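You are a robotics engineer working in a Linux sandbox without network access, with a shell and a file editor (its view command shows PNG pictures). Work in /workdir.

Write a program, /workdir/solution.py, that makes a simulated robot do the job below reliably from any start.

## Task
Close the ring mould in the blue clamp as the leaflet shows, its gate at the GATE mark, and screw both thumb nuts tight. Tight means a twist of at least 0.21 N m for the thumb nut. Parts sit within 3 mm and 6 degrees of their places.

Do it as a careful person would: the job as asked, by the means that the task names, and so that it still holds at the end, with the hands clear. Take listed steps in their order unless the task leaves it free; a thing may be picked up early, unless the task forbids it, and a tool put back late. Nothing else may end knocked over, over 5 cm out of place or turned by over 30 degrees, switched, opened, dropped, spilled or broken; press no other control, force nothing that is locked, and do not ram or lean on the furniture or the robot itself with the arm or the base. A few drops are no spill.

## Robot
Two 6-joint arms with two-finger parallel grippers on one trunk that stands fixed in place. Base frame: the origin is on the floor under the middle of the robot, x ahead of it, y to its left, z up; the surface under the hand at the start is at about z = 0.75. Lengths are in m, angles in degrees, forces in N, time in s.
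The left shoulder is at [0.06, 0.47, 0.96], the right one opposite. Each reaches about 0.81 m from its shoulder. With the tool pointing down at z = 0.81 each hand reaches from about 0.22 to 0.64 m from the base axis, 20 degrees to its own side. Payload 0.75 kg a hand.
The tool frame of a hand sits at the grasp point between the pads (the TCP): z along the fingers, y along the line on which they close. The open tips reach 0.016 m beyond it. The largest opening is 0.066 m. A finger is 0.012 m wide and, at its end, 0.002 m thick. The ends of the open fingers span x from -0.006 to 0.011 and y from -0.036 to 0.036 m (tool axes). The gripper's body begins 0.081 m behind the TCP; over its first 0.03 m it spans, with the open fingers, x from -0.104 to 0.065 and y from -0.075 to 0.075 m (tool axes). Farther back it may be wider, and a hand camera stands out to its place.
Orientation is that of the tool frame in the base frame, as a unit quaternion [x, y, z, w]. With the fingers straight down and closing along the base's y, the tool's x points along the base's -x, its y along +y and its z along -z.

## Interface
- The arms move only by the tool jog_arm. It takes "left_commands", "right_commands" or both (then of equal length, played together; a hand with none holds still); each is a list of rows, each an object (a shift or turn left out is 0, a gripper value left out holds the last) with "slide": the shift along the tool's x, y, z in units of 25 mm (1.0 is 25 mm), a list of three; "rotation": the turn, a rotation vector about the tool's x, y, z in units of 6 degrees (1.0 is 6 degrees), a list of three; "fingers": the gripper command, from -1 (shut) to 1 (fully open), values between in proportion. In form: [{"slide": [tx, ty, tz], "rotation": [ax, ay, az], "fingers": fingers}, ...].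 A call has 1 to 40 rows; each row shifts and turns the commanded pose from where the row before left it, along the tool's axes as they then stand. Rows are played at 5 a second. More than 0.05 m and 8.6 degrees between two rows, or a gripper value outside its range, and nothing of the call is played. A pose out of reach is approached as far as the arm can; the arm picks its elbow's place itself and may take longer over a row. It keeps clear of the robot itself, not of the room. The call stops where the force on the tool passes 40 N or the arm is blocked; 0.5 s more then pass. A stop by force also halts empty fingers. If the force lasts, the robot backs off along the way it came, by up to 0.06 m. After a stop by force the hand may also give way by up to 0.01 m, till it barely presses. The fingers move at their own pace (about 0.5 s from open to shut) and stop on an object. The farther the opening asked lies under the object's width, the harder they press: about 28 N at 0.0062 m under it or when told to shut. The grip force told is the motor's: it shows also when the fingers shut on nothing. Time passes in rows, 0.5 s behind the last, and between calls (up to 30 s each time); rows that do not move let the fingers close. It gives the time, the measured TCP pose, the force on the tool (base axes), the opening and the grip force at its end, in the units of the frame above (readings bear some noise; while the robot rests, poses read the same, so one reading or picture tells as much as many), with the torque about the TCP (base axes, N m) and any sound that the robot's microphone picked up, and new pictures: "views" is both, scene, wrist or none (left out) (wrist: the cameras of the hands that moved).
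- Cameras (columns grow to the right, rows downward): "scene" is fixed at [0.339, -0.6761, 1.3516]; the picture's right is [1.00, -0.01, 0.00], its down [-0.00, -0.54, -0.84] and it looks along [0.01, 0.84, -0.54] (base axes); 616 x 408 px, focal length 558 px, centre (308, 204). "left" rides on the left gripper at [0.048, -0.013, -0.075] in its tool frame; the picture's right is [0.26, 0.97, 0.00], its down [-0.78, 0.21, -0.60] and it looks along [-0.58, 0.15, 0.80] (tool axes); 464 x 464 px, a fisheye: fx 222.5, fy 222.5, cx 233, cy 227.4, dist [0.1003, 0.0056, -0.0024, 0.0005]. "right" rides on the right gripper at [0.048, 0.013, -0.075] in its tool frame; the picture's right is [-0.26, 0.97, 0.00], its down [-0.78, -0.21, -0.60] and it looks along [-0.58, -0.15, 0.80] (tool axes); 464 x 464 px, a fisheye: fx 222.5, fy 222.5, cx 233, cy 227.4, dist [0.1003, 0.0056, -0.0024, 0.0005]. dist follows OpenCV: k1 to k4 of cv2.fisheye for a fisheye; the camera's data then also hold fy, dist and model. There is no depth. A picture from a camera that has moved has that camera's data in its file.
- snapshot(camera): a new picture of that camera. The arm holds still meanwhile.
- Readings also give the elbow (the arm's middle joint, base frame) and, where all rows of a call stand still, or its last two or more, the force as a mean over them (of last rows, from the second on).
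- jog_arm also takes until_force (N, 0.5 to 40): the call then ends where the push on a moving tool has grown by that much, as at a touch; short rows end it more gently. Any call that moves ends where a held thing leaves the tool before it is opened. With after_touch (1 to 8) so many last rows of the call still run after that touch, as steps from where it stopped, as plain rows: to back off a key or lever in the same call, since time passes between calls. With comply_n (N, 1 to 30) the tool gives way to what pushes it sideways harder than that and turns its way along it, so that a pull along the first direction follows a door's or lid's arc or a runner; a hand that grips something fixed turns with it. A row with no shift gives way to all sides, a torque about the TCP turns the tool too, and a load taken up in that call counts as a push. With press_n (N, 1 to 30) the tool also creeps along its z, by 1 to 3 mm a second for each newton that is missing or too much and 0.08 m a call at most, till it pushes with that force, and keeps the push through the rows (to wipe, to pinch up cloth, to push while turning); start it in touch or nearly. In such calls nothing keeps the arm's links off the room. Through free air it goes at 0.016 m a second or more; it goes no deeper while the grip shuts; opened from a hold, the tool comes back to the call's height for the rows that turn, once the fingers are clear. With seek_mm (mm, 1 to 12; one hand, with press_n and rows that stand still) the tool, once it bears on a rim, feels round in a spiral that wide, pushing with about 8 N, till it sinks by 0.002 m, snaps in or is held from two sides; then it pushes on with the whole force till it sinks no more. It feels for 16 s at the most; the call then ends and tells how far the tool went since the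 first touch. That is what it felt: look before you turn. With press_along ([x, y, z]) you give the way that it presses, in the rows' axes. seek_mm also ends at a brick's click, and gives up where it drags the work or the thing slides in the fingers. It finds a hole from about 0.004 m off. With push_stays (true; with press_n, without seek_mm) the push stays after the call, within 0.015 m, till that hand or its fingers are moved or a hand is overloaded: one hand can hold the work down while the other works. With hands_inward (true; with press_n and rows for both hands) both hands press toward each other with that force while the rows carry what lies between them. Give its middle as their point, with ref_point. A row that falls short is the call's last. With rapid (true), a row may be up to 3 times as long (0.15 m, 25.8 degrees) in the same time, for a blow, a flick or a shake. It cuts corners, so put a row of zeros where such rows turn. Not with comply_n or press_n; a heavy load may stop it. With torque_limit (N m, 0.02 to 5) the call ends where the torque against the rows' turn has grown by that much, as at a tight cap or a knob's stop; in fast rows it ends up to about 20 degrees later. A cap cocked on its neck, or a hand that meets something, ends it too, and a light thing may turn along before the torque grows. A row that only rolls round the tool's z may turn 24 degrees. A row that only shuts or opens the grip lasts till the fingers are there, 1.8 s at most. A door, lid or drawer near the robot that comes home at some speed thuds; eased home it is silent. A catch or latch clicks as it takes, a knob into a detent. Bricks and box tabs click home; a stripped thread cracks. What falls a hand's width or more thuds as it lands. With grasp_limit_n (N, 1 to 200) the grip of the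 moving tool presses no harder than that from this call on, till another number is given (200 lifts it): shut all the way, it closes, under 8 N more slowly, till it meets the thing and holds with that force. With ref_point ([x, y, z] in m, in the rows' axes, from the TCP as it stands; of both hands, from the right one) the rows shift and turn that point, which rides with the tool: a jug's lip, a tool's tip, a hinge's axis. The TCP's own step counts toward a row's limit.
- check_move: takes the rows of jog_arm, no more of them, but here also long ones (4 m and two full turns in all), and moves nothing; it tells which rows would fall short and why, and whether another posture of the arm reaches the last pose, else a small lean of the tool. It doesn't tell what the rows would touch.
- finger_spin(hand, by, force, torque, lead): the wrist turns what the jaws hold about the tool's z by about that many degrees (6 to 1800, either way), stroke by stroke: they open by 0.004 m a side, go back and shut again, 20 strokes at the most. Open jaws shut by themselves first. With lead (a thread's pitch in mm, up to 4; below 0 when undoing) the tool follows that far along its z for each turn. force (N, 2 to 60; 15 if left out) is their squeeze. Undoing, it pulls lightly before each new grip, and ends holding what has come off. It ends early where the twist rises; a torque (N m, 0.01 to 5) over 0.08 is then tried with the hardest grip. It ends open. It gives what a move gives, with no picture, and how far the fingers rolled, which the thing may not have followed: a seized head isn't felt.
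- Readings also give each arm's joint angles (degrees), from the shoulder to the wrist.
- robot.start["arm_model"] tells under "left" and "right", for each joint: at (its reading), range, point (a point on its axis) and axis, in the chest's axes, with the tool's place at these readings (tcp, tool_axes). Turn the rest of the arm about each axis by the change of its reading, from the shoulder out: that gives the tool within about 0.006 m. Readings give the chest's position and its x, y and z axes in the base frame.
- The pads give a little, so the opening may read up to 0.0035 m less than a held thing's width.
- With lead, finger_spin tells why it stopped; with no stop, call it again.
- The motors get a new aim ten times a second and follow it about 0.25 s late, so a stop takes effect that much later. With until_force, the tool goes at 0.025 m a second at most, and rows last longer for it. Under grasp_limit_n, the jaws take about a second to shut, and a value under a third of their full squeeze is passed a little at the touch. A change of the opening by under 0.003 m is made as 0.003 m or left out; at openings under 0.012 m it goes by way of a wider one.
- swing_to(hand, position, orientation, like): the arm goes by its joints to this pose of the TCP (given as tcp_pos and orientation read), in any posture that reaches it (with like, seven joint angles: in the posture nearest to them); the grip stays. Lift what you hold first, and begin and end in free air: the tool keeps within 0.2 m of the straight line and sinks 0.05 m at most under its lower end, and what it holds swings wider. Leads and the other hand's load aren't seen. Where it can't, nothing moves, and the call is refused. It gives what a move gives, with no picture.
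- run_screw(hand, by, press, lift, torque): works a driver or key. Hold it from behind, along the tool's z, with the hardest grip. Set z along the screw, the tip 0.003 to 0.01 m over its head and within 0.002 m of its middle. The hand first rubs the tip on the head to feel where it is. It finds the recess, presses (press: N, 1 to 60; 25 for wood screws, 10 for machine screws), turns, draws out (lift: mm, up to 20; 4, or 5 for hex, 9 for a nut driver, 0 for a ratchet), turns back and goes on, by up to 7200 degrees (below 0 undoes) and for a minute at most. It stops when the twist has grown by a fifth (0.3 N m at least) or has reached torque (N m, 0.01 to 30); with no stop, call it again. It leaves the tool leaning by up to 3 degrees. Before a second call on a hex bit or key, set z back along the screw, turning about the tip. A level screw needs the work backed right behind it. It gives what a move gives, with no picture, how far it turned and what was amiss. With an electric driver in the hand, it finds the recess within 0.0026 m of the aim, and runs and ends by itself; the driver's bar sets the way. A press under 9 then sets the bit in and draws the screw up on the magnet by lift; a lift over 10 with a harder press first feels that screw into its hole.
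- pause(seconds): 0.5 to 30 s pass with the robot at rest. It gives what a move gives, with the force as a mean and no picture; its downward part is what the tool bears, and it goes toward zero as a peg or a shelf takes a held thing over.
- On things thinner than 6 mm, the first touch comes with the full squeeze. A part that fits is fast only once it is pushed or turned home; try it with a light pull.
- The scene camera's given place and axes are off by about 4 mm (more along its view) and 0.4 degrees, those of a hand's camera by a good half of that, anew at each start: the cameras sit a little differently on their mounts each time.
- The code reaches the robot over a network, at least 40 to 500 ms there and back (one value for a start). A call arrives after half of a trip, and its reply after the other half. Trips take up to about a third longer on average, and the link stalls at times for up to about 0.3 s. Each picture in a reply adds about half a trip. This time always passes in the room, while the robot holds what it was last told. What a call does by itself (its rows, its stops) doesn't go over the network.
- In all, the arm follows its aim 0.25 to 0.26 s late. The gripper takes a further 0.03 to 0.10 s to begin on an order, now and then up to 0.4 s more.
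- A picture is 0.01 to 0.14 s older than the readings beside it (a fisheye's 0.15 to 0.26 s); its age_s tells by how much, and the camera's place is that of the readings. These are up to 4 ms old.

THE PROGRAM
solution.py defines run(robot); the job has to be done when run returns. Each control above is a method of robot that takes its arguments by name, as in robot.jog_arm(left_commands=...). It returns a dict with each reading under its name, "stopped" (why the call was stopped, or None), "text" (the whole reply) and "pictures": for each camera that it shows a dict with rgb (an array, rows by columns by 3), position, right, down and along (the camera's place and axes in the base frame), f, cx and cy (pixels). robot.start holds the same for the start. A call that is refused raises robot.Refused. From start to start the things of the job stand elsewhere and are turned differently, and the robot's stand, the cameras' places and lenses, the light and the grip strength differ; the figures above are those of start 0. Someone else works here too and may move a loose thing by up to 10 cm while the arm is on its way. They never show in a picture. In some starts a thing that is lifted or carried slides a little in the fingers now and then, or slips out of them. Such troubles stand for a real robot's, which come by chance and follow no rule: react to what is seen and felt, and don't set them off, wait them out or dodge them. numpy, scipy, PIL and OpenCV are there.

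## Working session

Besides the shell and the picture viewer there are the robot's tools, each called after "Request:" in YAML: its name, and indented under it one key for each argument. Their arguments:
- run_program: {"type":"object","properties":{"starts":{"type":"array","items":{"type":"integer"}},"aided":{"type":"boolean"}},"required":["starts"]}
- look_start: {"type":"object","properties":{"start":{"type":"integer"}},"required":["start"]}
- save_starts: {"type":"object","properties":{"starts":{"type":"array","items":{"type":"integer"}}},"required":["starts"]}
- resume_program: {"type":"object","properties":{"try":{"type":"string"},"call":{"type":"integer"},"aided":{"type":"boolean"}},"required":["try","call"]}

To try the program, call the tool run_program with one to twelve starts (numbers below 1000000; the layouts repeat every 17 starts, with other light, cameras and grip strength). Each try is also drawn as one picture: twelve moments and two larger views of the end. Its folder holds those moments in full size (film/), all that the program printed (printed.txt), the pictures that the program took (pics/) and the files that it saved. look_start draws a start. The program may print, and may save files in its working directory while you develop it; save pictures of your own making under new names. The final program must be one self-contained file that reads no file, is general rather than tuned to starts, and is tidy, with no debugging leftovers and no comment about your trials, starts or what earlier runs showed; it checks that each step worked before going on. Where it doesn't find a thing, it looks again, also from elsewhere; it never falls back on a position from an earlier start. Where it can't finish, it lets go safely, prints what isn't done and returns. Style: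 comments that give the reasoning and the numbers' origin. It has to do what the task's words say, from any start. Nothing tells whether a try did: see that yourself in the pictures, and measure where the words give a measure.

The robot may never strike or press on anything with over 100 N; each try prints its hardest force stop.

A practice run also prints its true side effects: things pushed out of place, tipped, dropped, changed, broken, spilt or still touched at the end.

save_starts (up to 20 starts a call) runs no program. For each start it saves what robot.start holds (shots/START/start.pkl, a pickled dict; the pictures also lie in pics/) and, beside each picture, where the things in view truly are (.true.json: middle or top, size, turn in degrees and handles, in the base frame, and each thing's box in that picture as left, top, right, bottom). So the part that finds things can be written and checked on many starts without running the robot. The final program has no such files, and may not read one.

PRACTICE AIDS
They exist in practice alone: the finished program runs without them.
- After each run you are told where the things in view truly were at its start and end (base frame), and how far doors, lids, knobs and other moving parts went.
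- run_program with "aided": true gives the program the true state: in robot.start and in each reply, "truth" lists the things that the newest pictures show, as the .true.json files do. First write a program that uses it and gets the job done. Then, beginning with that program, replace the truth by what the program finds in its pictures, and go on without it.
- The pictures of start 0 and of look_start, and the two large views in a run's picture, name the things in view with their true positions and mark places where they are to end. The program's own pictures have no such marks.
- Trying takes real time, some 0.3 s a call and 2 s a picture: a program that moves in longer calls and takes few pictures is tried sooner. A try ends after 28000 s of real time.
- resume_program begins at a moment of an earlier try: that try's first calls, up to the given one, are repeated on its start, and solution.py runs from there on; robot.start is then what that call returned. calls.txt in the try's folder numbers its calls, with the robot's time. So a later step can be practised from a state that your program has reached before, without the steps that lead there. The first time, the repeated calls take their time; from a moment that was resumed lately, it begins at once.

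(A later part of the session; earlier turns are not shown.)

```bash
cd /workdir/dev/src; cat 10_geometry.py 20_parts.py 30_vision.py
```

```text
"""Close the ring mould in its clamp and tighten both thumb nuts."""
import itertools
from types import SimpleNamespace

import cv2
import numpy as np
from numpy.linalg import inv, norm
from scipy.optimize import least_squares
from scipy.spatial import ConvexHull, cKDTree
from scipy.spatial.transform import Rotation

MM = 1e-3
DEG = np.pi / 180
TABLE = 0.75
X, Y, Z = np.eye(3)


class Trouble(Exception):
    """A step did not work; the text says what was seen or felt."""


# ---------------------------------------------------------------- poses

def frame(position=(0, 0, 0), rotation=(0, 0, 0)):
    """A 4 x 4 pose from a position and a rotation vector or matrix."""
    pose = np.eye(4)
    rotation = np.asarray(rotation, float)
    pose[:3, :3] = rotation if rotation.ndim == 2 else cv2.Rodrigues(rotation)[0]
    pose[:3, 3] = position
    return pose


def turn(axis, angle):
    return frame(rotation=axis * angle)


def carry(pose, points):
    return np.asarray(points) @ pose[:3, :3].T + pose[:3, 3]


def rotvec(pose):
    return Rotation.from_matrix(pose[:3, :3]).as_rotvec()


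def raised(pose, height):
    return frame(Z * height) @ pose


def yaw_of(pose):
    return np.arctan2(pose[1, 0], pose[0, 0])


def level(pose):
    """The same place and heading, without any tilt."""
    return frame(pose[:3, 3], Z * yaw_of(pose))


def tilt_of(pose):
    return np.arccos(min(pose[2, 2], 1.0))


def apart(a, b):
    """Horizontal distance between two poses."""
    return norm((a - b)[:2, 3])


def ring(count):
    angle = (np.arange(count) + 0.5) * 2 * np.pi / count
    return np.c_[np.cos(angle), np.sin(angle), 0 * angle]


def between(a, b, step):
    count = max(2, int(norm(b - a) / step))
    return a + (np.arange(count)[:, None] + 0.5) / count * (b - a)


# ---------------------------------------------------------------- shapes
# Sizes are given in mm. edges() yields what an eye sees of a shape, as
# (points, direction along the edge, direction into the shape, is silhouette).

class Box:
    def __init__(self, length, width, z0, z1):
        self.low = np.array([-length / 2, -width / 2, z0]) * MM
        self.high = np.array([length / 2, width / 2, z1]) * MM
        self.top = z1 * MM

    def edges(self, eye, step):
        ends = self.low, self.high
        for a, i, j in itertools.product(range(3), (0, 1), (0, 1)):
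            b, c = (a + 1) % 3, (a + 2) % 3
            faces = [(eye[k] - ends[e][k]) * (2 * e - 1) > 0 for k, e in ((b, i), (c, j))]
            if any(faces):
                line = np.array(ends)
                line[:, b], line[:, c] = ends[i][b], ends[j][c]
                inward = np.zeros(3)
                inward[b], inward[c] = 1 - 2 * i, 1 - 2 * j
                yield between(*line, step), np.eye(3)[a], inward, not all(faces)

    def hides(self, eye, points, wider, taller):
        """Which points lie behind the shape, once it has grown by so much at its sides and at its ends."""
        ray, growth = points - eye, np.array([wider, wider, taller])
        ray[abs(ray) < 1e-9] = 1e-9
        t = np.stack([(self.low - growth - eye) / ray, (self.high + growth - eye) / ray])
        enter, leave = t.min(0).max(1), t.max(0).min(1)
        return (enter < leave) & (enter < 1) & (leave > 0)

    def outside(self, points):
        """Distance from the footprint, below 0 within it."""
        over = abs(points[..., :2]) - self.high[:2]
        return norm(np.maximum(over, 0), axis=-1) + np.minimum(over.max(-1), 0)

    def surface(self):
        axes = [np.linspace(a, b, 2 + int((b - a) / (5 * MM))) for a, b in zip(self.low, self.high)]
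        return np.array(list(itertools.product(axes[0], axes[1], axes[2][[0, -1]])))


class Rod:
    def __init__(self, diameter, z0, z1, x=0, y=0, chamfer=0):
        self.radius, self.chamfer, self.top = diameter / 2 * MM, chamfer * MM, z1 * MM
        self.ends = np.array([z0 + chamfer, z1 - chamfer]) * MM  # of the straight flank
        self.centre = np.array([x, y, 0]) * MM

    def edges(self, eye, step):
        out = ring(max(12, int(2 * np.pi * self.radius / step)))
        eye = eye - self.centre
        near = out @ eye > self.radius
        for z, side in zip(self.ends, (-1, 1)):
            face = (eye[2] - z) * side > self.chamfer
            # On the near side of a chamfer only the edge of the end face stands out; on the far side both blur into one.
            cut = self.chamfer * face
            for arc, cut, silhouette in ((out[near], cut, not face or cut > 0), (out[~near & face], cut / 2, True)):
                yield self.centre + (self.radius - cut) * arc + (z + side * cut) * Z, np.cross(Z, arc), -arc - side * Z, silhouette
        if norm(eye[:2]) > 1.05 * self.radius:
            for side in (-1, 1):
                angle = np.arctan2(eye[1], eye[0]) + side * np.arccos(self.radius / norm(eye[:2]))
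                flank = np.array([np.cos(angle), np.sin(angle), 0])
                yield self.centre + self.radius * flank + between(*np.outer(self.ends, Z), step), Z, -flank, True

    def hides(self, eye, points, wider, taller):
        ray, eye = points - eye, eye - self.centre
        ray[abs(ray) < 1e-9] = 1e-9
        a, b = (ray[:, :2] ** 2).sum(1), ray[:, :2] @ eye[:2]
        root = np.sqrt(np.maximum(b * b - a * (eye[:2] @ eye[:2] - (self.radius + wider) ** 2), 0))
        t = (self.ends + [-taller, taller] - eye[2])[:, None] / ray[:, 2]
        enter, leave = np.maximum((-b - root) / a, t.min(0)), np.minimum((root - b) / a, t.max(0))
        return (enter < leave) & (enter < 1) & (leave > 0)

    def outside(self, points):
        return norm((points - self.centre)[..., :2], axis=-1) - self.radius

    def surface(self):
        heights = np.linspace(*self.ends, 2 + int(np.ptp(self.ends) / (8 * MM)))
        return np.vstack([self.centre + self.radius * ring(12) + z * Z for z in heights])


class Rim:
    """A level circle: the mouth of a hole in an upper face, or the end of a pin."""

    def __init__(self, diameter, z, x=0, y=0, hole=True):
        self.radius, self.centre, self.hole = diameter / 2 * MM, np.array([x, y, z]) * MM, hole

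    def edges(self, eye, step):
        if eye[2] > self.centre[2]:
            out = ring(max(12, int(2 * np.pi * self.radius / step)))
            yield self.centre + self.radius * out, np.cross(Z, out), out if self.hole else -out, not self.hole


class Line:
    """A straight stretch of silhouette, with a point on its solid side."""

    def __init__(self, a, b, inside):
        self.a, self.b, self.inside = a, b, inside

    def edges(self, eye, step):
        yield between(self.a, self.b, step), self.b - self.a, self.inside - self.a, True


# ---------------------------------------------------------------- the things
# All sizes were measured on the parts, in pictures rectified with a calibrated camera.
# A part's origin is the middle of its underside; the gate end of the clamp and halves is -y.

class Part:
    def __init__(self, name, solids, lines=(), hue=None, turns=1, mark=(), pinch=0):
        self.name, self.solids, self.lines, self.hue = name, list(solids), list(lines), hue
        self.turns = turns  # how many headings look alike
        self.mark = np.array(mark, float) * MM  # spots (x, y) that stand out on its face and tell the gate end
        self.pinch = pinch * MM  # the height of the fingertips over the underside, when it is held
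        self.mirrors = hue == "steel" and turns == ROUND  # the pins
        self.pose = None  # in the base frame, while it is known
        self.floor = TABLE  # the height of its underside, while it rests
        self.base = None  # the part that it rests on, and goes along with
        self.turned = 0  # how far a nut has been screwed on
        if solids:
            self.round = isinstance(solids[0], Rod)
            self.clouds = [solid.surface() for solid in solids]
            self.height = solids[0].top
            self.footprint = np.unique(self.clouds[0] * [1, 1, 0], axis=0)
            self.radius = norm(self.clouds[0][:, :2], axis=1).max()
            self.width = 2 * (self.radius if self.round else solids[0].high[:2].min())

    def rests_on(self, other):
        return self.base is not None and (self.base is other or self.base.rests_on(other))

    def hides(self, pose, eye, points, wider, taller):
        """Which points lie behind the part if it is at `pose`; all are given in the base frame."""
        eye, points = carry(inv(pose), eye), carry(inv(pose), points)
        return np.any([solid.hides(eye, points, wider, taller) for solid in self.solids], axis=0)


ROUND = 24
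STUDS = (-55, 55)
PIN_HOLES = (-14, -25), (14, -25)
CORE_HOLE = 0, 12
PIN_END = Rim(7, 19.7, hole=False)  # as far as its chamfer shines
REST_HEIGHT = 12 * MM  # of the two bars that the plate lies on at first


def make_parts():
    def twice(*args, **more):
        return [Part(*args, **more), Part(*args, **more)]

    pegs = [Rod(6, 14, 21, i * x, j * y) for x, y in ((27.5, 29.5), (19, 40)) for i in (-1, 1) for j in (-1, 1)]
    return SimpleNamespace(
        clamp=Part("clamp", [Box(140, 110, 2, 14)] + [Rod(8, 14, 76, x) for x in STUDS] + pegs, hue="blue",
                   mark=list(itertools.product(range(-11, 12), (-50, -48.5, -47)))),
        pink=Part("pink half", [Box(48.4, 73.4, 0, 16)],
                  [Rim(8.5, 16, *hole) for hole in PIN_HOLES] + [Rim(24.3, 16, *CORE_HOLE)], "pink",
                  mark=PIN_HOLES, pinch=8),
        yellow=Part("yellow half", [Box(48.4, 73.4, 0, 16)], hue="yellow", mark=[(0, -24), (-1, -22), (1, -22)], pinch=6),
        plate=Part("pressure plate", [Box(140, 48, 0, 8)], [Rim(9.3, 8, x) for x in STUDS], "steel", 2,
                   mark=[(x, 0) for x in STUDS], pinch=2.5),
        board=Part("fittings board", [Box(120, 130, 0, 12)], hue="wood", turns=2),
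        core=Part("brass core", [Rod(18, 0, 20, chamfer=1.3)], hue="brass", turns=ROUND, pinch=13),
        pins=twice("locating pin", [Rod(8, 0, 20, chamfer=1)], hue="steel", turns=ROUND, pinch=13),
        spacers=twice("spacer", [Rod(20, 0, 10)], [Rim(9.4, 10)], "black", ROUND, pinch=3.5),
        nuts=twice("thumb nut", [Rod(30, 6, 16, chamfer=0.3), Rod(16, 0, 6)], [Rim(8.6, 16)], "brass", ROUND, pinch=8))


# One finger, in tool axes (mm), y counted outward from its pad; triangulated from the hand cameras.
TIP_FRONT, TIP_BACK = np.array([8.04, 0.22, 16.38]) * MM, np.array([-1.38, 0.06, 16.07]) * MM
HEEL, KNUCKLE = np.array([-24.46, 6.49, -48.22]) * MM, np.array([19.63, 24.35, -37.82]) * MM
TIP_THICKNESS = 2.43 * MM * Y
TIPS = np.array([3.3, 0, 16.2]) * MM  # midway between the ends of the two pads
FINGER = [np.array([TIP_FRONT, TIP_BACK, TIP_FRONT + TIP_THICKNESS, TIP_BACK + TIP_THICKNESS,
                    HEEL, KNUCKLE, HEEL + 19 * MM * Y, KNUCKLE - 19 * MM * Y]),
          np.array([(17.3 + 9.4 * c, y, -48.5 + 9.4 * s) for c, s, _ in ring(12) for y in (6.5, 28.3)]) * MM,
          np.array(list(itertools.product((-24, 20), (6.5, 30), (-50, -81)))) * MM]
FINGER_PLANES = [ConvexHull(hull).equations for hull in FINGER]
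BODY = np.array(list(itertools.product((-104, 65), (-75, 75), (-81, -140)))) * MM  # from the task's figures
FULL_OPENING = 66 * MM
PAD_GIVE = 1.5 * MM  # how much less than a hard thing's width the opening reads


def on_finger(points, side, opening):
    return (points + opening / 2 * Y) * [1, side, 1]


def behind_fingers(eye, points, opening):
    """Which points (in the tool) a finger hides from the eye."""
    hidden = np.zeros(len(points), bool)
    for side, planes in itertools.product((-1, 1), FINGER_PLANES):
        start, end = ((p * [1, side, 1] - opening / 2 * Y) @ planes[:, :3].T + planes[:, 3] for p in (eye, points))
        t = start / (start - end + 1e-12)
        hidden |= np.where(end < start, t, 0).max(1) < np.where(end > start, t, 1).min(1).clip(max=1)
    return hidden


def finger_edges(opening):
    """The stretches of both fingers' outline that stand out against the table."""
    stretches = ((TIP_FRONT, TIP_BACK, 0.2, 0.8), (TIP_BACK, HEEL, 0.05, 0.9),
                 (TIP_FRONT + TIP_THICKNESS, KNUCKLE, 0.05, 0.7))
    inside = np.array([4, 8, -20]) * MM
    return Part("fingers", [], [Line(*on_finger(np.array([a + s * (b - a), a + t * (b - a), inside]), side, opening))
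                                for side in (-1, 1) for a, b, s, t in stretches], "black")


# ---------------------------------------------------------------- seeing

class View:
    """A picture of a hand camera; `eye` is the camera's pose, `mount` its pose in the tool."""

    def __init__(self, picture, tool, mount, opening, held=None):
        self.picture, self.tool, self.opening, self.held, self.hues = picture, tool, opening, held, {}
        self.set_mount(mount)
        # The grey table fills most of every picture and serves as the white point.
        rgb = picture["rgb"].astype(np.float32)
        soft = cv2.GaussianBlur(rgb, (0, 0), 1)
        grey = (self.free > 0) & (np.ptp(soft, axis=2) < 0.25 * soft.max(2)) & (soft.max(2) > 50)
        self.rgb = rgb / np.median(soft[grey] if grey.any() else soft[self.free > 0], axis=0)
        r, g, b = np.moveaxis(self.rgb, 2, 0)
        self.tones = np.dstack([(r + g + b) / 3, r - g, (r + g) / 2 - b])

    def set_mount(self, mount):
        """Place the camera, and mask the fingers and the dark rim of the fisheye."""
        self.mount, self.eye = mount, self.tool @ mount
        row, column = np.indices(self.picture["rgb"].shape[:2])
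        free = ((np.hypot(column - self.picture["cx"], row - self.picture["cy"]) < 255) & (row < 400)).astype(np.uint8)
        self.lens_area = free.copy()
        share = np.linspace(0, 1, 7)[:, None, None, None]
        for side, hull in itertools.product((-1, 1), FINGER):
            filled = (hull[:, None] * share + hull[None] * (1 - share)).reshape(-1, 3)
            pixels = self.project(carry(self.tool, on_finger(filled, side, self.opening)))
            cv2.fillConvexPoly(free, cv2.convexHull(np.round(pixels).astype(np.int32)), 0)
        self.free = cv2.erode(free, np.ones((5, 5), np.uint8), borderValue=0)

    def project(self, points):
        picture, p = self.picture, carry(inv(self.eye), points)
        off_axis = np.hypot(p[..., 0], p[..., 1]) + 1e-12
        angle = np.arctan2(off_axis, p[..., 2])
        scale = angle * np.polyval([*picture["dist"][::-1], 1], np.minimum(angle, 1.6) ** 2) / off_axis
        # The camera's data count from the pixels' corners, arrays from their middles.
        return p[..., :2] * scale[..., None] * [picture["f"], picture["fy"]] + [picture["cx"] - 0.5, picture["cy"] - 0.5]

    def hue(self, name):
        """How much each pixel looks like that material, from 0 to 1."""
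        if not self.hues:
            soft = cv2.GaussianBlur(self.rgb, (0, 0), 0.8)
            r, g, b = np.moveaxis(soft / (soft.sum(2, keepdims=True) + 0.1), 2, 0)
            light = soft.mean(2)
            self.hues = {"blue": ramp(b - r, 0.05, 0.15),
                         "pink": ramp(r - g, 0.05, 0.11) * ramp(b - g, -0.05, -0.01),
                         "yellow": ramp(g - b, 0.12, 0.2),
                         "brass": ramp(g - b, 0.06, 0.12),
                         "wood": ramp(g - b, 0.03, 0.07) * ramp(r - b, 0.04, 0.1),
                         "steel": ramp(np.ptp([r, g, b], axis=0), 0.14, 0.07) * ramp(light, 0.3, 0.5),
                         "black": ramp(light, 0.95, 0.55)}
        return self.hues[name]

    def bare(self, points):
        """Which of these points are seen to have the table's grey."""
        pixels = self.project(points)
        light, *tints = sample(cv2.GaussianBlur(self.tones, (0, 0), 1), pixels).T
        return (sample(self.free, pixels, cv2.INTER_NEAREST) > 0) & (light > 0.5) & (np.hypot(*tints) < 0.1 * light)


def ramp(value, none, full):
    return np.clip((value - none) / (full - none), 0, 1)


def sample(image, pixels, mode=cv2.INTER_LINEAR):
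    flat = pixels.ndim == 2
    pixels = (pixels[None] if flat else pixels).astype(np.float32)
    values = cv2.remap(image, pixels[..., 0], pixels[..., 1], mode)
    return values[0] if flat else values


def outline(view, part, pose, others):
    """Points on the part's visible edges: in space, in the picture, and their outward normals there."""
    eye = carry(inv(pose), view.eye[:3, 3])
    step = 2.5 * norm(eye) / view.picture["f"]
    shapes = [PIN_END] if part.mirrors and part is not view.held else part.solids[:1] + part.lines
    edges = [edge for shape in shapes for edge in shape.edges(eye, step)]
    local, along, inward = (np.vstack([np.broadcast_to(e[k], e[0].shape) for e in edges]) for k in range(3))
    number = np.concatenate([np.full(len(e[0]), i) for i, e in enumerate(edges)])
    silhouette = np.array([e[3] for e in edges])[number]
    points = carry(pose, local)
    pixels = view.project(points)
    free = view.lens_area if part is view.held or not part.solids else view.free
    seen = sample(free, pixels, cv2.INTER_NEAREST) > 0
    if part is view.held:
        seen &= ~behind_fingers(view.mount[:3, 3], carry(inv(view.tool), points), view.opening)
    share = seen[silhouette].mean()
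    if part.solids:
        seen &= ~part.hides(pose, view.eye[:3, 3], points, -0.2 * MM, -0.2 * MM)
    for other in others:
        if other is not part:
            its_pose = pose @ inv(part.pose) @ other.pose if other.rests_on(part) else other.pose
            # An edge just beside a nearer one is lost in it; but a thing doesn't hide what rests on it.
            if apart(its_pose, pose) < 0.2:
                seen &= ~other.hides(its_pose, view.eye[:3, 3], points, 1.2 * MM, -1 * MM)
    normals = (view.project(carry(pose, local + along * 1e-4)) - pixels) @ [[0, 1], [-1, 0]]
    normals /= norm(normals, axis=1, keepdims=True) + 1e-12
    normals[((view.project(carry(pose, local + inward * 1e-4)) - pixels) * normals).sum(1) > 0] *= -1
    o = SimpleNamespace(points=points[seen], pixels=pixels[seen], normals=normals[seen], free=free,
                        silhouette=silhouette[seen], share=share, sharp=np.ones(seen.sum(), bool))
    # Two parallel edges less than 3 px apart blur into one, which lies at neither.
    i, j = cKDTree(o.pixels).query_pairs(4, output_type="ndarray").T
    merged = ((number[seen][i] != number[seen][j]) & (o.silhouette[i] | o.silhouette[j])
              & (abs((o.normals[i] * o.normals[j]).sum(1)) > 0.7)
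              & (abs(((o.pixels[i] - o.pixels[j]) * o.normals[i]).sum(1)) < 3)
              & (norm(o.points[i] - o.points[j], axis=1) > 2 * step))
    o.sharp[i[merged]] = o.sharp[j[merged]] = False
    return o


def find_edges(view, o, reach, hue):
    """All edges within `reach` px along each outline point's normal: their offsets, and a merit of 0 to 1."""
    offsets = np.arange(-reach - 1.5, reach + 1.51, 0.5)
    pixels = o.pixels[:, None] + o.normals[:, None] * offsets[:, None]
    along = (o.normals @ [[0, 1], [-1, 0]])[:, None]
    profile = sum(sample(view.tones, pixels + k * along, cv2.INTER_CUBIC) for k in (-1, 0, 1)) / 3
    contrast = norm(profile[:, 4:] - profile[:, :-4], axis=2)
    before, here, after = contrast[:, :-2], contrast[:, 1:-1], contrast[:, 2:]
    peak = (here >= before) & (here > after) & (sample(o.free, pixels[:, 3:-3], cv2.INTER_NEAREST) > 0)
    shift = np.clip(0.25 * (before - after) / np.minimum(before - 2 * here + after, -1e-6), -0.25, 0.25)
    merit = peak * ramp(here, 0.04, 0.2)  # grain alone makes contrasts of up to 0.04
    if hue not in ("steel", "brass"):  # bare metal mirrors what is around it; other colours end at the silhouette
        inside, outside = (sample(view.hue(hue), pixels[:, 3:-3] + k * o.normals[:, None]) for k in (-2, 2.5))
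        merit *= np.where(o.silhouette[:, None], 0.08 + 0.92 * ramp(inside - outside, 0, 0.6), 1)
    return offsets[3:-3] + shift, merit


def moved(pose, pivot, change):
    """`pose` after a shift and turn given in the axes of `pivot`, about its origin."""
    return pivot @ frame(change[:3], change[3:]) @ inv(pivot) @ pose


def slopes(view, o, pivot):
    """How far each outline point moves along its normal (px) for each of the six changes."""
    shift = np.stack([((view.project(o.points + axis * 1e-5) - o.pixels) * o.normals).sum(1) / 1e-5
                      for axis in pivot[:3, :3].T], 1)
    return np.c_[shift, np.cross(carry(inv(pivot), o.points), shift)]


def fit(sights, pose, pivot, doubt, others, reaches):
    """Fit a part's edges to pictures; `sights` are (view, part) pairs that share the pose.

    `doubt` holds the prior's standard deviations (3 in mm, 3 in degrees) in the axes of `pivot`.
    Edges are sought within each of `reaches` (px) in turn. The result has the pose, its
    information matrix, the `spread` left in its place, the `share` of the silhouette that is in the picture,
    the part of that which has an edge within a pixel (`match`), and a `score` over all edges to rank fits by.
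    """
    change = np.zeros(6)
    prior = np.diag(1 / (np.array(doubt) * np.repeat([MM, DEG], 3)) ** 2)
    for reach in reaches:
        outlines = [(view, part, outline(view, part, moved(pose, pivot, change), others)) for view, part in sights]
        if min(len(o.points) for _, _, o in outlines) < 6:
            return SimpleNamespace(pose=pose, spread=np.inf, share=0, match=0, score=0)
        slope, offset, merit, silhouette, sharp = map(np.concatenate, zip(*[
            (slopes(view, o, pivot), *find_edges(view, o, reach, part.hue), o.silhouette, o.sharp)
            for view, part, o in outlines]))
        step = np.zeros(6)
        for scale in reach * np.array([1, 0.7, 0.5, 0.5, 0.35, 0.35]):  # stray edges lose their say by degrees
            miss = offset - (slope @ step)[:, None]
            trust = merit / (1 + (miss / scale) ** 2) ** 2 * (silhouette | (reach < 4))[:, None]
            # An edge is good to half a pixel, two that have merged to a pixel and a half.
            trust /= np.maximum(trust.sum(1, keepdims=True), 1) * np.where(sharp, 0.5, 1.5)[:, None] ** 2
            information = slope.T @ (slope * trust.sum(1)[:, None])
            step = np.linalg.solve(information + prior, slope.T @ (trust * offset).sum(1) - prior @ change)
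        change = change + step
    close = ((merit > 0.05) & (abs(miss) < np.where(sharp, 1, 2)[:, None])).any(1)
    return SimpleNamespace(pose=moved(pose, pivot, change), information=information,
                           spread=np.sqrt(np.trace(inv(information + prior)[:2, :2])),
                           share=outlines[0][2].share, match=(close & silhouette).sum() / max(silhouette.sum(), 1),
                           score=(np.sqrt(merit) / (1 + (miss / 0.7) ** 2)).max(1).mean())


def best_fit(view, part, guesses, doubt, others, pivot=None):
    """The best of a wide and a narrow fit from each guess: the wide one may slip onto a stronger edge nearby."""
    return max((fit([(view, part)], pose, pose if pivot is None else pivot, doubt, others, reaches)
                for pose in guesses for reaches in ((3, 2, 2) if part.round else (7, 5, 4, 3, 2, 2), (2, 2))),
               key=lambda found: found.score)


def grid(half, cell):
    steps = np.arange(-int(half / cell), int(half / cell) + 1) * cell
    return np.dstack([*np.meshgrid(steps, steps), np.zeros((len(steps),) * 2)])


def correlate(image, kernel):
    return cv2.filter2D(image.astype(np.float32), -1, kernel.astype(np.float32), borderType=cv2.BORDER_CONSTANT)


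def face_likeness(view, part, pixels, cell, yaws):
    """For each heading, how well the outline and colour of the part's upper face fit at each place of a plane."""
    seen = sample(view.free, pixels, cv2.INTER_NEAREST)
    colour, tones = sample(view.hue(part.hue), pixels) * seen, sample(view.tones, pixels)
    slope = cv2.Sobel(tones, cv2.CV_32F, 1, 0) / 8 + 1j * cv2.Sobel(tones, cv2.CV_32F, 0, 1) / 8
    # Edge directions as doubled angles, of length 1 where the contrast is well over the grain's.
    field = (slope ** 2).sum(2) / ((abs(slope) ** 2).sum(2) + 0.03 ** 2) * cv2.erode(seen, np.ones((3, 3), np.uint8))
    for yaw in yaws:
        distance = part.solids[0].outside(carry(turn(Z, -yaw), grid(part.radius + 3 * cell, cell)))
        rows, columns = np.gradient(distance, cell)
        border = np.exp(-0.5 * (distance / (0.8 * cell)) ** 2)
        border, face = border / border.sum(), (distance < 0) / (distance < 0).sum()
        normal = (columns + 1j * rows) ** 2 * border
        edges = correlate(field.real, normal.real) + correlate(field.imag, normal.imag)
        yield (edges / np.maximum(correlate(seen, border), 0.6)
               * correlate(colour, face) / np.maximum(correlate(seen, face), 0.5))


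def pin_likeness(view, part, pixels, cell, yaws):
    """The same for a standing pin. Its flank mirrors the ground and is lost in it, so only its end is sought:
    a grey disc, with something darker or coloured on every side."""
    def mean(image, radius):
        inside = norm(grid(radius, cell), axis=2) < radius
        return correlate(image, inside / inside.sum())

    def whiteness(tones):
        return tones[..., 0] - norm(tones[..., 1:], axis=2)

    tones, seen = sample(view.tones, pixels), sample(view.free, pixels, cv2.INTER_NEAREST)
    disc, patch = mean(tones, 2.8 * MM), whiteness(mean(tones, 1.5 * MM))
    white = np.maximum(np.minimum(whiteness(disc), patch), 0.1)
    around = np.array([np.roll(patch, cells, (0, 1)) for cells in np.round(ring(8)[:, :2] * 5.2 * MM / cell).astype(int)])
    worst, usual = 1 - around.max(0) / white, 1 - around.mean(0) / white
    plain = (white > 0.75) & (white > 0.86 * disc[..., 0]) & (mean(seen, 6 * MM) > 0.95)
    # The faintest pins stand out by 0.16 on the whole, and by 0.07 on their worst side.
    yield plain * ramp(worst, 0.01, 0.07) * (0.7 * ramp(usual, 0, 0.2) + 0.3 * usual)


def search(view, part, floor, centre, radius, yaw=None, count=3):
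    """The likeliest places of an upright part whose underside is at height `floor`: (likeness, pose), best first.

    The picture is mapped onto the plane of the part's upper face, where that has its true size and form.
    """
    cell = 1 * MM if part.round else 2 * MM
    plane = grid(radius + part.radius + 5 * cell, cell)
    pixels = view.project(plane + [centre[0], centre[1], floor + part.height])
    yaws = [yaw or 0] if part.round else np.arange(0, 180, 3) * DEG if yaw is None else yaw + np.arange(-8, 9, 2) * DEG
    scores = list((pin_likeness if part.mirrors else face_likeness)(view, part, pixels, cell, yaws))
    best, heading = np.max(scores, 0) * (norm(plane, axis=2) <= radius), np.argmax(scores, 0)
    found = []
    for _ in range(count):
        at = np.unravel_index(best.argmax(), best.shape)
        found.append((best[at], frame(plane[at] + [centre[0], centre[1], floor], Z * yaws[heading[at]])))
        best[norm(plane - plane[at], axis=2) < max(part.radius / 3, 5 * MM)] = 0
    return found


def locate(view, part, pose, radius, doubt, others):
    """The fit of a resting part at `pose`, or failing that within `radius` of it; None if it isn't seen."""
    found = best_fit(view, part, [pose], doubt, others)
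    if part.mirrors or radius and found.match < 0.85:
        likeness, guess = search(view, part, pose[2, 3], pose[:2, 3], radius, yaw_of(pose), 1)[0]
        other = best_fit(view, part, [guess], doubt, others)
        if part.mirrors:
            return other if likeness > 0.3 else None
        # A box that is mostly hidden would fit anywhere along the one edge that shows.
        if other.score > found.score and (part.round or other.spread < 0.3 * MM):
            found = other
    return found if found.match > 0.6 and found.match * found.score > 0.24 and found.share > 0.25 else None


def read_mark(view, part, pose):
    """The pose with the part's mark at the right end, and whether the mark is plain to see."""
    def light(spots, pose):
        pixels = view.project(carry(pose, np.c_[spots, np.full(len(spots), part.height)]))
        seen = sample(view.free, pixels, cv2.INTER_NEAREST) > 0
        return np.log(sample(view.tones, pixels)[seen, 0] + 0.05) if seen.mean() > 0.6 else np.array([np.nan])

    if not len(part.mark):
        return pose, True
    face = np.median(light(part.solids[0].surface()[:, :2] * 0.9, pose))
    other = pose @ turn(Z, np.pi)
    here, there = (abs(light(part.mark, way).mean() - face) for way in (pose, other))
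    return pose if here >= there else other, (abs(here - there) if part.turns == 1 else here) > 0.15
```

```bash
cd /workdir/dev/src; cat 40_arm.py 50_plan.py
```

```text
# ---------------------------------------------------------------- the arms
# Joints: waist, shoulder, elbow, forearm roll, wrist pitch, wrist roll; all 0 with the arm stretched upward.

JOINT_AXES = Z, Y, Y, Z, Y, Z
# The arm model's ranges with a reserve; the elbow also keeps off its straight position.
LOWEST = np.array([-160, -60, 14, -120, 15, -165]) * DEG
HIGHEST = np.array([160, 79, 150, 120, 120, 165]) * DEG
# How far a motor's aim leads its joint while that slides, from the lag in either direction.
FRICTION = np.array([0.2, 0.75, 0.38, 0.02, 0.04, 0.1]) * DEG
STIFFNESS = np.array([80, 80, 80, 20, 20, 20])  # N m per radian, from lag against force reading


class Arm:
    """One arm. Poses are those of the true tool: the readings, corrected by an offset for each joint."""

    def __init__(self, robot, side):
        self.robot, self.side = robot, side
        model = robot.start["arm_model"][side]
        point = np.array(model["point"])
        self.shoulder = point[1] + robot.start["chest position"]
        self.links = norm(point[3] - point[1]), norm(point[5] - point[3]), norm(model["tcp"] - point[5])
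        self.offset, self.calibrated = np.zeros(6), False
        self.bias = np.zeros(6)  # the lead of the aims that a load takes up
        self.held = self.grip = None  # the part in the fingers, and its pose in the tool
        self.read(robot.start)
        self.aim = self.joints.copy()
        picture = robot.start["pictures"][side]
        axes = Rotation.from_matrix(np.c_[picture["right"], picture["down"], picture["along"]]).as_matrix()
        self.mount = inv(self.tool) @ frame(picture["position"], axes)

    def forward(self, joints, jacobian=False):
        pose, axes, origins = frame(self.shoulder), [], []
        upper, lower, hand = self.links
        for angle, axis, length in zip(joints, JOINT_AXES, (0, upper, lower, 0, hand, 0)):
            axes.append(pose[:3, :3] @ axis)
            origins.append(pose[:3, 3])
            pose = pose @ turn(axis, angle) @ frame(Z * length)
        return np.cross(axes, pose[:3, 3] - np.array(origins)).T if jacobian else pose

    def inverse(self, pose):
        """Joint angles with the elbow up; the elbow is straight where the pose is out of reach."""
        upper, lower, hand = self.links
        wrist = pose[:3, 3] - hand * pose[:3, 2] - self.shoulder
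        waist = np.arctan2(wrist[1], wrist[0])
        elbow = np.arccos(np.clip((wrist @ wrist - upper ** 2 - lower ** 2) / (2 * upper * lower), -1, 1))
        shoulder = np.arccos(wrist[2] / norm(wrist)) - np.arctan2(lower * np.sin(elbow), upper + lower * np.cos(elbow))
        r = turn(Y, -shoulder - elbow) @ turn(Z, -waist) @ pose
        return np.array([waist, shoulder, elbow, np.arctan2(r[1, 2], r[0, 2]),
                         np.arccos(np.clip(r[2, 2], -1, 1)), np.arctan2(r[2, 1], -r[2, 0])])

    def joints_for(self, tool):
        return self.inverse(tool) - self.offset

    def reserve(self, tool):
        """The least angle that any joint has left to its limit at this pose."""
        joints = self.joints_for(tool)
        return np.minimum(joints - LOWEST, HIGHEST - joints).min()

    def read(self, reply):
        self.reply = reply
        self.opening = reply[self.side + "_opening"]
        self.joints = self.inverse(frame(reply[self.side + "_tcp_pos"],
                                         Rotation.from_quat(reply[self.side + "_orientation"]).as_matrix()))
        self.tool = self.forward(self.joints + self.offset)
        if self.held:
            self.held.pose = self.tool @ self.grip

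    def jog(self, rows, **options):
        self.read(self.robot.jog_arm(**{self.side + "_commands": rows}, **options))
        stopped = self.reply["stopped"]
        if stopped or "out of reach" in self.reply["text"]:
            self.aim = self.joints.copy()  # the robot has dropped the pose it was told
        if self.held and self.opening < self.held.width - 5 * MM:
            part, self.held = self.held, None
            raise Trouble(f"the {part.name} has left the fingers")
        if stopped:
            raise Trouble(f"the {self.side} arm was stopped: {stopped}")

    def play(self, aims):
        """Send the motors through these aims, a row for each unless that is over a row's limits."""
        rows, last = [], self.aim
        for aim in aims:
            step = inv(self.forward(last)) @ self.forward(aim)
            count = int(max(norm(step[:3, 3]) / 0.04, norm(rotvec(step)) / (7.5 * DEG))) + 1
            poses = [self.forward(joints) for joints in np.linspace(last, aim, count + 1)]
            for a, b in zip(poses, poses[1:]):
                step = inv(a) @ b
                rows.append({"slide": (step[:3, 3] / 0.025).tolist(), "rotation": (rotvec(step) / (6 * DEG)).tolist()})
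            last = aim
        self.aim = last
        for first in range(0, len(rows), 40):
            self.jog(rows[first:first + 40])

    def follow(self, path, force=None):
        """Lead the joints along `path`, each aim ahead by its friction; `force` is to act on the work.

        In free air (no force given) any lag beyond the friction is put down to the load.
        """
        start = self.joints
        push = 0 if force is None else self.forward(start, True).T @ force / STIFFNESS
        leads = np.clip(5 * np.diff([start, *path], axis=0), -FRICTION, FRICTION)
        aims = list(path + leads + self.bias + push)
        if len(aims) == 1:
            # The robot passes over changes of under 1.5 mm, so a small one goes by way of
            # a detour that stays within the shoulder's friction and moves nothing.
            aims.insert(0, aims[0] - np.eye(6)[1] * np.copysign(0.5 * DEG, leads[0, 1]))
        self.play(aims)
        if force is None:
            # Each move ends with a scatter of some 0.2 degrees, so short ones only count in part.
            travel, lag = self.joints - start, self.aim - self.joints - self.bias
            friction = np.clip(lag + 5 * travel * (travel * leads[-1] > 0), -FRICTION, FRICTION)
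            self.bias += (0.35 + 0.5 * ramp(abs(travel).max(), 0, 15 * DEG)) * (lag - friction)

    def swing(self, tool):
        """Go by the joints, starting and ending gently."""
        goal = self.joints_for(tool)
        length = max(norm((tool - self.tool)[:3, 3]) / 0.025, abs(goal - self.joints).max() / (5 * DEG))
        share = (1 - np.cos(np.linspace(0, np.pi, int(length) + 3)[1:, None])) / 2
        self.follow(self.joints + share * (goal - self.joints))

    def line(self, tool, step=8 * MM, force=None):
        """Go straight to a pose whose orientation is about the present one."""
        if norm(rotvec(tool @ inv(self.tool))) > 12 * DEG or self.reserve(tool) < -2 * DEG:
            raise Trouble(f"the {self.side} arm can't go straight to where it is needed")
        shift = (self.tool - tool)[:3, 3]
        left = np.linspace(1, 0, int(norm(shift) / step) + 2)[1:]
        self.follow([self.joints_for(frame(share * shift) @ tool) for share in left], force)

    def steer(self, tool, force=None):
        """Go to a pose nearby, leaning the hand about its load to take up the last 1.5 mm.

        The wrist has next to no friction and does that better than the arm's joints can.
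        """
        wrist, pivot = -Z * self.links[2], carry(tool, self.point())
        gap = (carry(self.tool, wrist) - carry(tool, wrist)) * [1, 1, 0]
        gap *= min(1, 1.5 * MM / (norm(gap) + 1e-9)) * (norm(gap) < 4 * MM)
        lever = carry(tool, wrist) - pivot
        self.line(frame(pivot, np.cross(lever, gap) / (lever @ lever)) @ frame(-pivot) @ tool, force=force)

    def point(self):
        """What is being aimed, in the tool: the held part's underside, or the fingertips."""
        return self.grip[:3, 3] if self.held else TIPS

    def settle(self, tool, across=0.8 * MM, height=1 * MM):
        """Correct the pose until it is right within these bounds; tell whether it is."""
        for _ in range(8):
            error = carry(tool, self.point()) - carry(self.tool, self.point())
            if norm(error[:2]) < across and abs(error[2]) < height and norm(rotvec(tool @ inv(self.tool))) < 1 * DEG:
                return True
            self.steer(tool)
        return False

    def roll(self, angle, step=23 * DEG, **options):
        """Turn the wrist alone; gives how far it went."""
        before, count = self.joints[5], int(abs(angle) / step) + 1
        self.aim = self.aim + np.eye(6)[5] * angle
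        self.jog([{"rotation": [0, 0, angle / count / (6 * DEG)]}] * count, **options)
        return self.joints[5] - before

    def twist(self):
        """The torque with which the work resists a forward roll; the wrist's friction adds up to 0.1 N m."""
        return -self.tool[:3, 2] @ self.reply[self.side + "_torque"]

    def relax(self):
        """Take all push off the work."""
        self.play([self.joints + self.bias])

    def fingers(self, opening):
        self.jog([{"fingers": float(np.clip(2 * opening / FULL_OPENING - 1, -1, 1))}, {}])

    def close_on(self, name, width):
        self.relax()
        self.fingers(0)
        self.check_grip(name, width)

    def check_grip(self, name, width):
        if abs(self.opening + PAD_GIVE - width) > 3 * MM:
            raise Trouble(f"the fingers aren't closed on the {name}")

    def look(self):
        self.jog([{}], views="wrist")
        return View(self.reply["pictures"][self.side], self.tool, self.mount, self.opening, self.held)


# ---------------------------------------------------------------- choosing grasps

DOWN = frame(rotation=np.diag([-1.0, 1.0, -1.0]))  # fingers down; the camera is on the side of -x
BODY_PLANES = ConvexHull(BODY).equations
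ROOM_TO_GRASP, ROOM_TO_RELEASE = 12 * MM, 6 * MM  # how much wider than the part the fingers open
# The robot won't bring these points of the hand (rail ends, wrist) nearer to its trunk than this x; found with check_move.
BULK, TRUNK = np.array([(0, -60, -120), (0, 60, -120), (0, 0, -200)]) * MM, 0.197
LIFT = 0.1  # the highest that a part is carried over the table: 24 mm over the studs


def hand_gaps(tool, opening, obstacles):
    """The gaps between the hand and the table, the trunk and each solid near it."""
    corners = carry(tool, np.vstack([on_finger(np.vstack(FINGER), side, opening) for side in (-1, 1)] + [BODY]))
    gaps = [corners[:, 2].min() - TABLE, carry(tool, BULK)[:, 0].min() - TRUNK]
    for part in obstacles:
        if apart(part.pose, tool) < part.radius + 0.17:
            local, to_tool = carry(inv(part.pose), corners), inv(tool) @ part.pose
            for solid, cloud in zip(part.solids, part.clouds):
                gap = np.maximum(solid.outside(local), local[:, 2] - solid.top).min()
                points = carry(to_tool, cloud)
                folded = np.c_[points[:, 0], abs(points[:, 1]) - opening / 2, points[:, 2]]
                for where, planes in [(points, BODY_PLANES)] + [(folded, planes) for planes in FINGER_PLANES]:
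                    gap = min(gap, (where @ planes[:, :3].T + planes[:, 3]).max(1).min())
                gaps.append(gap)
    return np.array(gaps)


def strain(arm, tool, rise):
    """How awkward a pose is for the arm, from which it also has to go up by `rise`; inf if it can't."""
    high = raised(tool, rise)
    if min(arm.reserve(tool), arm.reserve(high)) < 0:
        return np.inf
    joints = arm.joints_for(high)
    return (max(0, 42 * DEG - joints[2]) / (20 * DEG)) ** 2 + 0.1 * (joints[5] / (90 * DEG)) ** 2


def easiest(arm, choices, opening, obstacles, rise):
    """Of (cost, tool pose, anything) choices the cheapest, counting strain and nearness to obstacles."""
    best = (np.inf, None, None)
    rated = [(cost + strain(arm, tool, rise), tool, extra) for cost, tool, extra in choices]
    for cost, tool, extra in sorted(rated, key=lambda choice: choice[0]):
        if cost >= best[0]:
            break
        gaps = hand_gaps(tool, opening, obstacles)
        cost += 3 * np.exp(-gaps / (2 * MM)).sum() if gaps.min() > -0.5 * MM else np.inf
        if cost < best[0]:
            best = cost, tool, extra
    return best


def likenesses(part, pose):
    return [pose @ turn(Z, 2 * np.pi * k / part.turns) for k in range(part.turns)]


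def holds(part, upright):
    """The ways to hold a part, as (cost, pose of the tool in the part).

    Leaning about the line of closing leaves the pads flat on the part, and each 10 degrees
    of it add some 30 mm to the arm's reach.
    """
    if part.round:
        headings, shifts = [0], [0]
    else:
        across = 0 if part.solids[0].high[0] > part.solids[0].high[1] else np.pi / 2
        headings, shifts = across + np.arange(2 // part.turns) * np.pi, (-20, -10, 0, 10, 20)
    for heading, shift, lean in itertools.product(headings, shifts, [0] if upright else range(-20, 41, 10)):
        corner = (TIP_FRONT - TIPS)[0] * abs(np.sin(lean * DEG))
        tips = frame([shift * MM, 0, part.pinch + corner]) @ turn(Y, -lean * DEG) @ DOWN
        yield (lean / 22) ** 2 + (shift / 15) ** 2, turn(Z, heading) @ tips @ frame(-TIPS)


def ways_to_take(part, pose, hold):
    """Choices for easiest(). A box may be taken a little askew: the closing pads set it square."""
    tips = frame(carry(hold, TIPS))
    across = hold[:3, 1]
    skews = [(0, 0)] if part.turns != 2 else itertools.product((0, -10, 10, -20, 20), (0, -5, 5, -9, 9))
    for (skew, roll), likeness in itertools.product(skews, likenesses(part, pose)):
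        askew = turn(Z, skew * DEG) @ turn(np.cross(across, Z), roll * DEG)
        yield (skew / 8) ** 2 + (roll / 4) ** 2, likeness @ tips @ askew @ inv(tips) @ hold, likeness


def plan_move(arm, part, source, goals, obstacles, upright=False):
    """The cheapest way for one arm to take the part from the pose `source` to one of `goals`."""
    best = SimpleNamespace(cost=np.inf)
    for cost, hold in sorted(holds(part, upright), key=lambda way: way[0]):
        if cost >= best.cost:
            break
        taking, tool, likeness = easiest(arm, ways_to_take(part, source, hold), part.width + ROOM_TO_GRASP, obstacles, 0.05)
        if cost + taking < best.cost:
            putting, _, goal = best_way_to_put(arm, part, hold, goals, obstacles)
            if cost + taking + putting < best.cost:
                best = SimpleNamespace(cost=cost + taking + putting, arm=arm, tool=tool, source=likeness, goal=goal)
    return best


def best_way_to_put(arm, part, hold, goals, obstacles):
    """The result of easiest() for a part that is held so; its last item is the pose that the part gets."""
    choices = [(0, pose @ hold, pose) for goal in goals for pose in likenesses(part, goal)]
    return easiest(arm, choices, part.width + ROOM_TO_RELEASE, obstacles, TABLE + LIFT - goals[0][2, 3])


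def viewpoint(arm, target, distance, roll=0, lean=0, sideways=0):
    """A pose that shows `target` in the upper half of the picture, where no finger is; angles in degrees.

    The outward lean is changed as far as the arm needs.
    """
    outward = turn(Z, np.arctan2(*(target - arm.shoulder)[1::-1]))
    in_tool = arm.mount[:3, 3] * [1, 0, 1] + carry(turn(Y, -6 * DEG), distance * Z)
    for more in sorted(range(-30, 80, 3), key=abs):
        attitude = outward @ turn(X, sideways * DEG) @ turn(Y, -(lean + more) * DEG) @ turn(Z, roll * DEG) @ DOWN
        tool = frame(target) @ attitude @ frame(-in_tool)
        if arm.reserve(tool) > 0 and arm.joints_for(tool)[2] > 30 * DEG:
            return tool
    raise Trouble("a place is too far away to be looked at")


# ---------------------------------------------------------------- sliding the clamp

UPRIGHT_REACH = 0.575  # from the shoulder; an upright hand at a nut then still has the elbow bent by 30 degrees
GYRATION = 0.065  # the clamp's friction torque over its friction force, from how it turns when pulled at a stud
STUD_OPENING = 22 * MM


def overreach(arm, pose):
    """How far the farther stud of a clamp at this pose is beyond an upright hand's reach."""
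    return norm((carry(pose, np.outer(STUDS, X) * MM) - arm.shoulder)[:, :2], axis=1).max() - UPRIGHT_REACH


def pulled(pose, stud, way):
    """The clamp's pose after its stud (a point in the clamp) has been drawn along a short `way`."""
    at = carry(pose, stud)
    lever = (at - pose[:3, 3]) * [1, 1, 0]
    return frame(at + way, np.cross(lever, way) / (lever @ lever + GYRATION ** 2)) @ frame(-at) @ pose


def plan_pull(arm, clamp, clutter, obstacles):
    """The pull at a stud that does most to bring both studs within reach, or None if none gains 5 mm.

    The fingers close along the pull, for across it the stud would slip out.
    """
    def room(pose):
        return clutter.query(carry(pose, clamp.footprint))[0].min()

    pulls, margin = [], min(8 * MM, room(clamp.pose) - 1 * MM)
    for x, direction in itertools.product(STUDS, ring(36)):
        stud, pose = np.array([x, 0, 26]) * MM, clamp.pose
        for length in np.arange(5, 100, 5) * MM:
            pose = pulled(pose, stud, 5 * MM * direction)
            if room(pose) < margin:
                break
            if overreach(arm, pose) < overreach(arm, clamp.pose) - 5 * MM:
                pulls.append((max(overreach(arm, pose), -0.012) + 0.15 * length, stud, direction, length))
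    for _, stud, direction, length in sorted(pulls, key=lambda pull: pull[0]):
        tips = frame(carry(clamp.pose, stud), Z * np.arctan2(direction[1], direction[0]))
        choices = []
        for heading, skew, lean, roll in itertools.product((-90, 90), (0, -20, 20), (0, -15, 15), (0, -5, 5)):
            tool = tips @ turn(Z, (heading + skew) * DEG) @ turn(X, roll * DEG) @ turn(Y, lean * DEG) @ DOWN @ frame(-TIPS)
            at_end = strain(arm, frame(direction * length) @ tool, 0.06)
            choices.append(((skew / 20) ** 2 + (lean / 20) ** 2 + (roll / 6) ** 2 + at_end, tool, None))
        cost, tool, _ = easiest(arm, choices, STUD_OPENING, obstacles, 0.06)
        if cost < 6:
            return SimpleNamespace(tool=tool, stud=stud, direction=direction, length=length)
    return None
```

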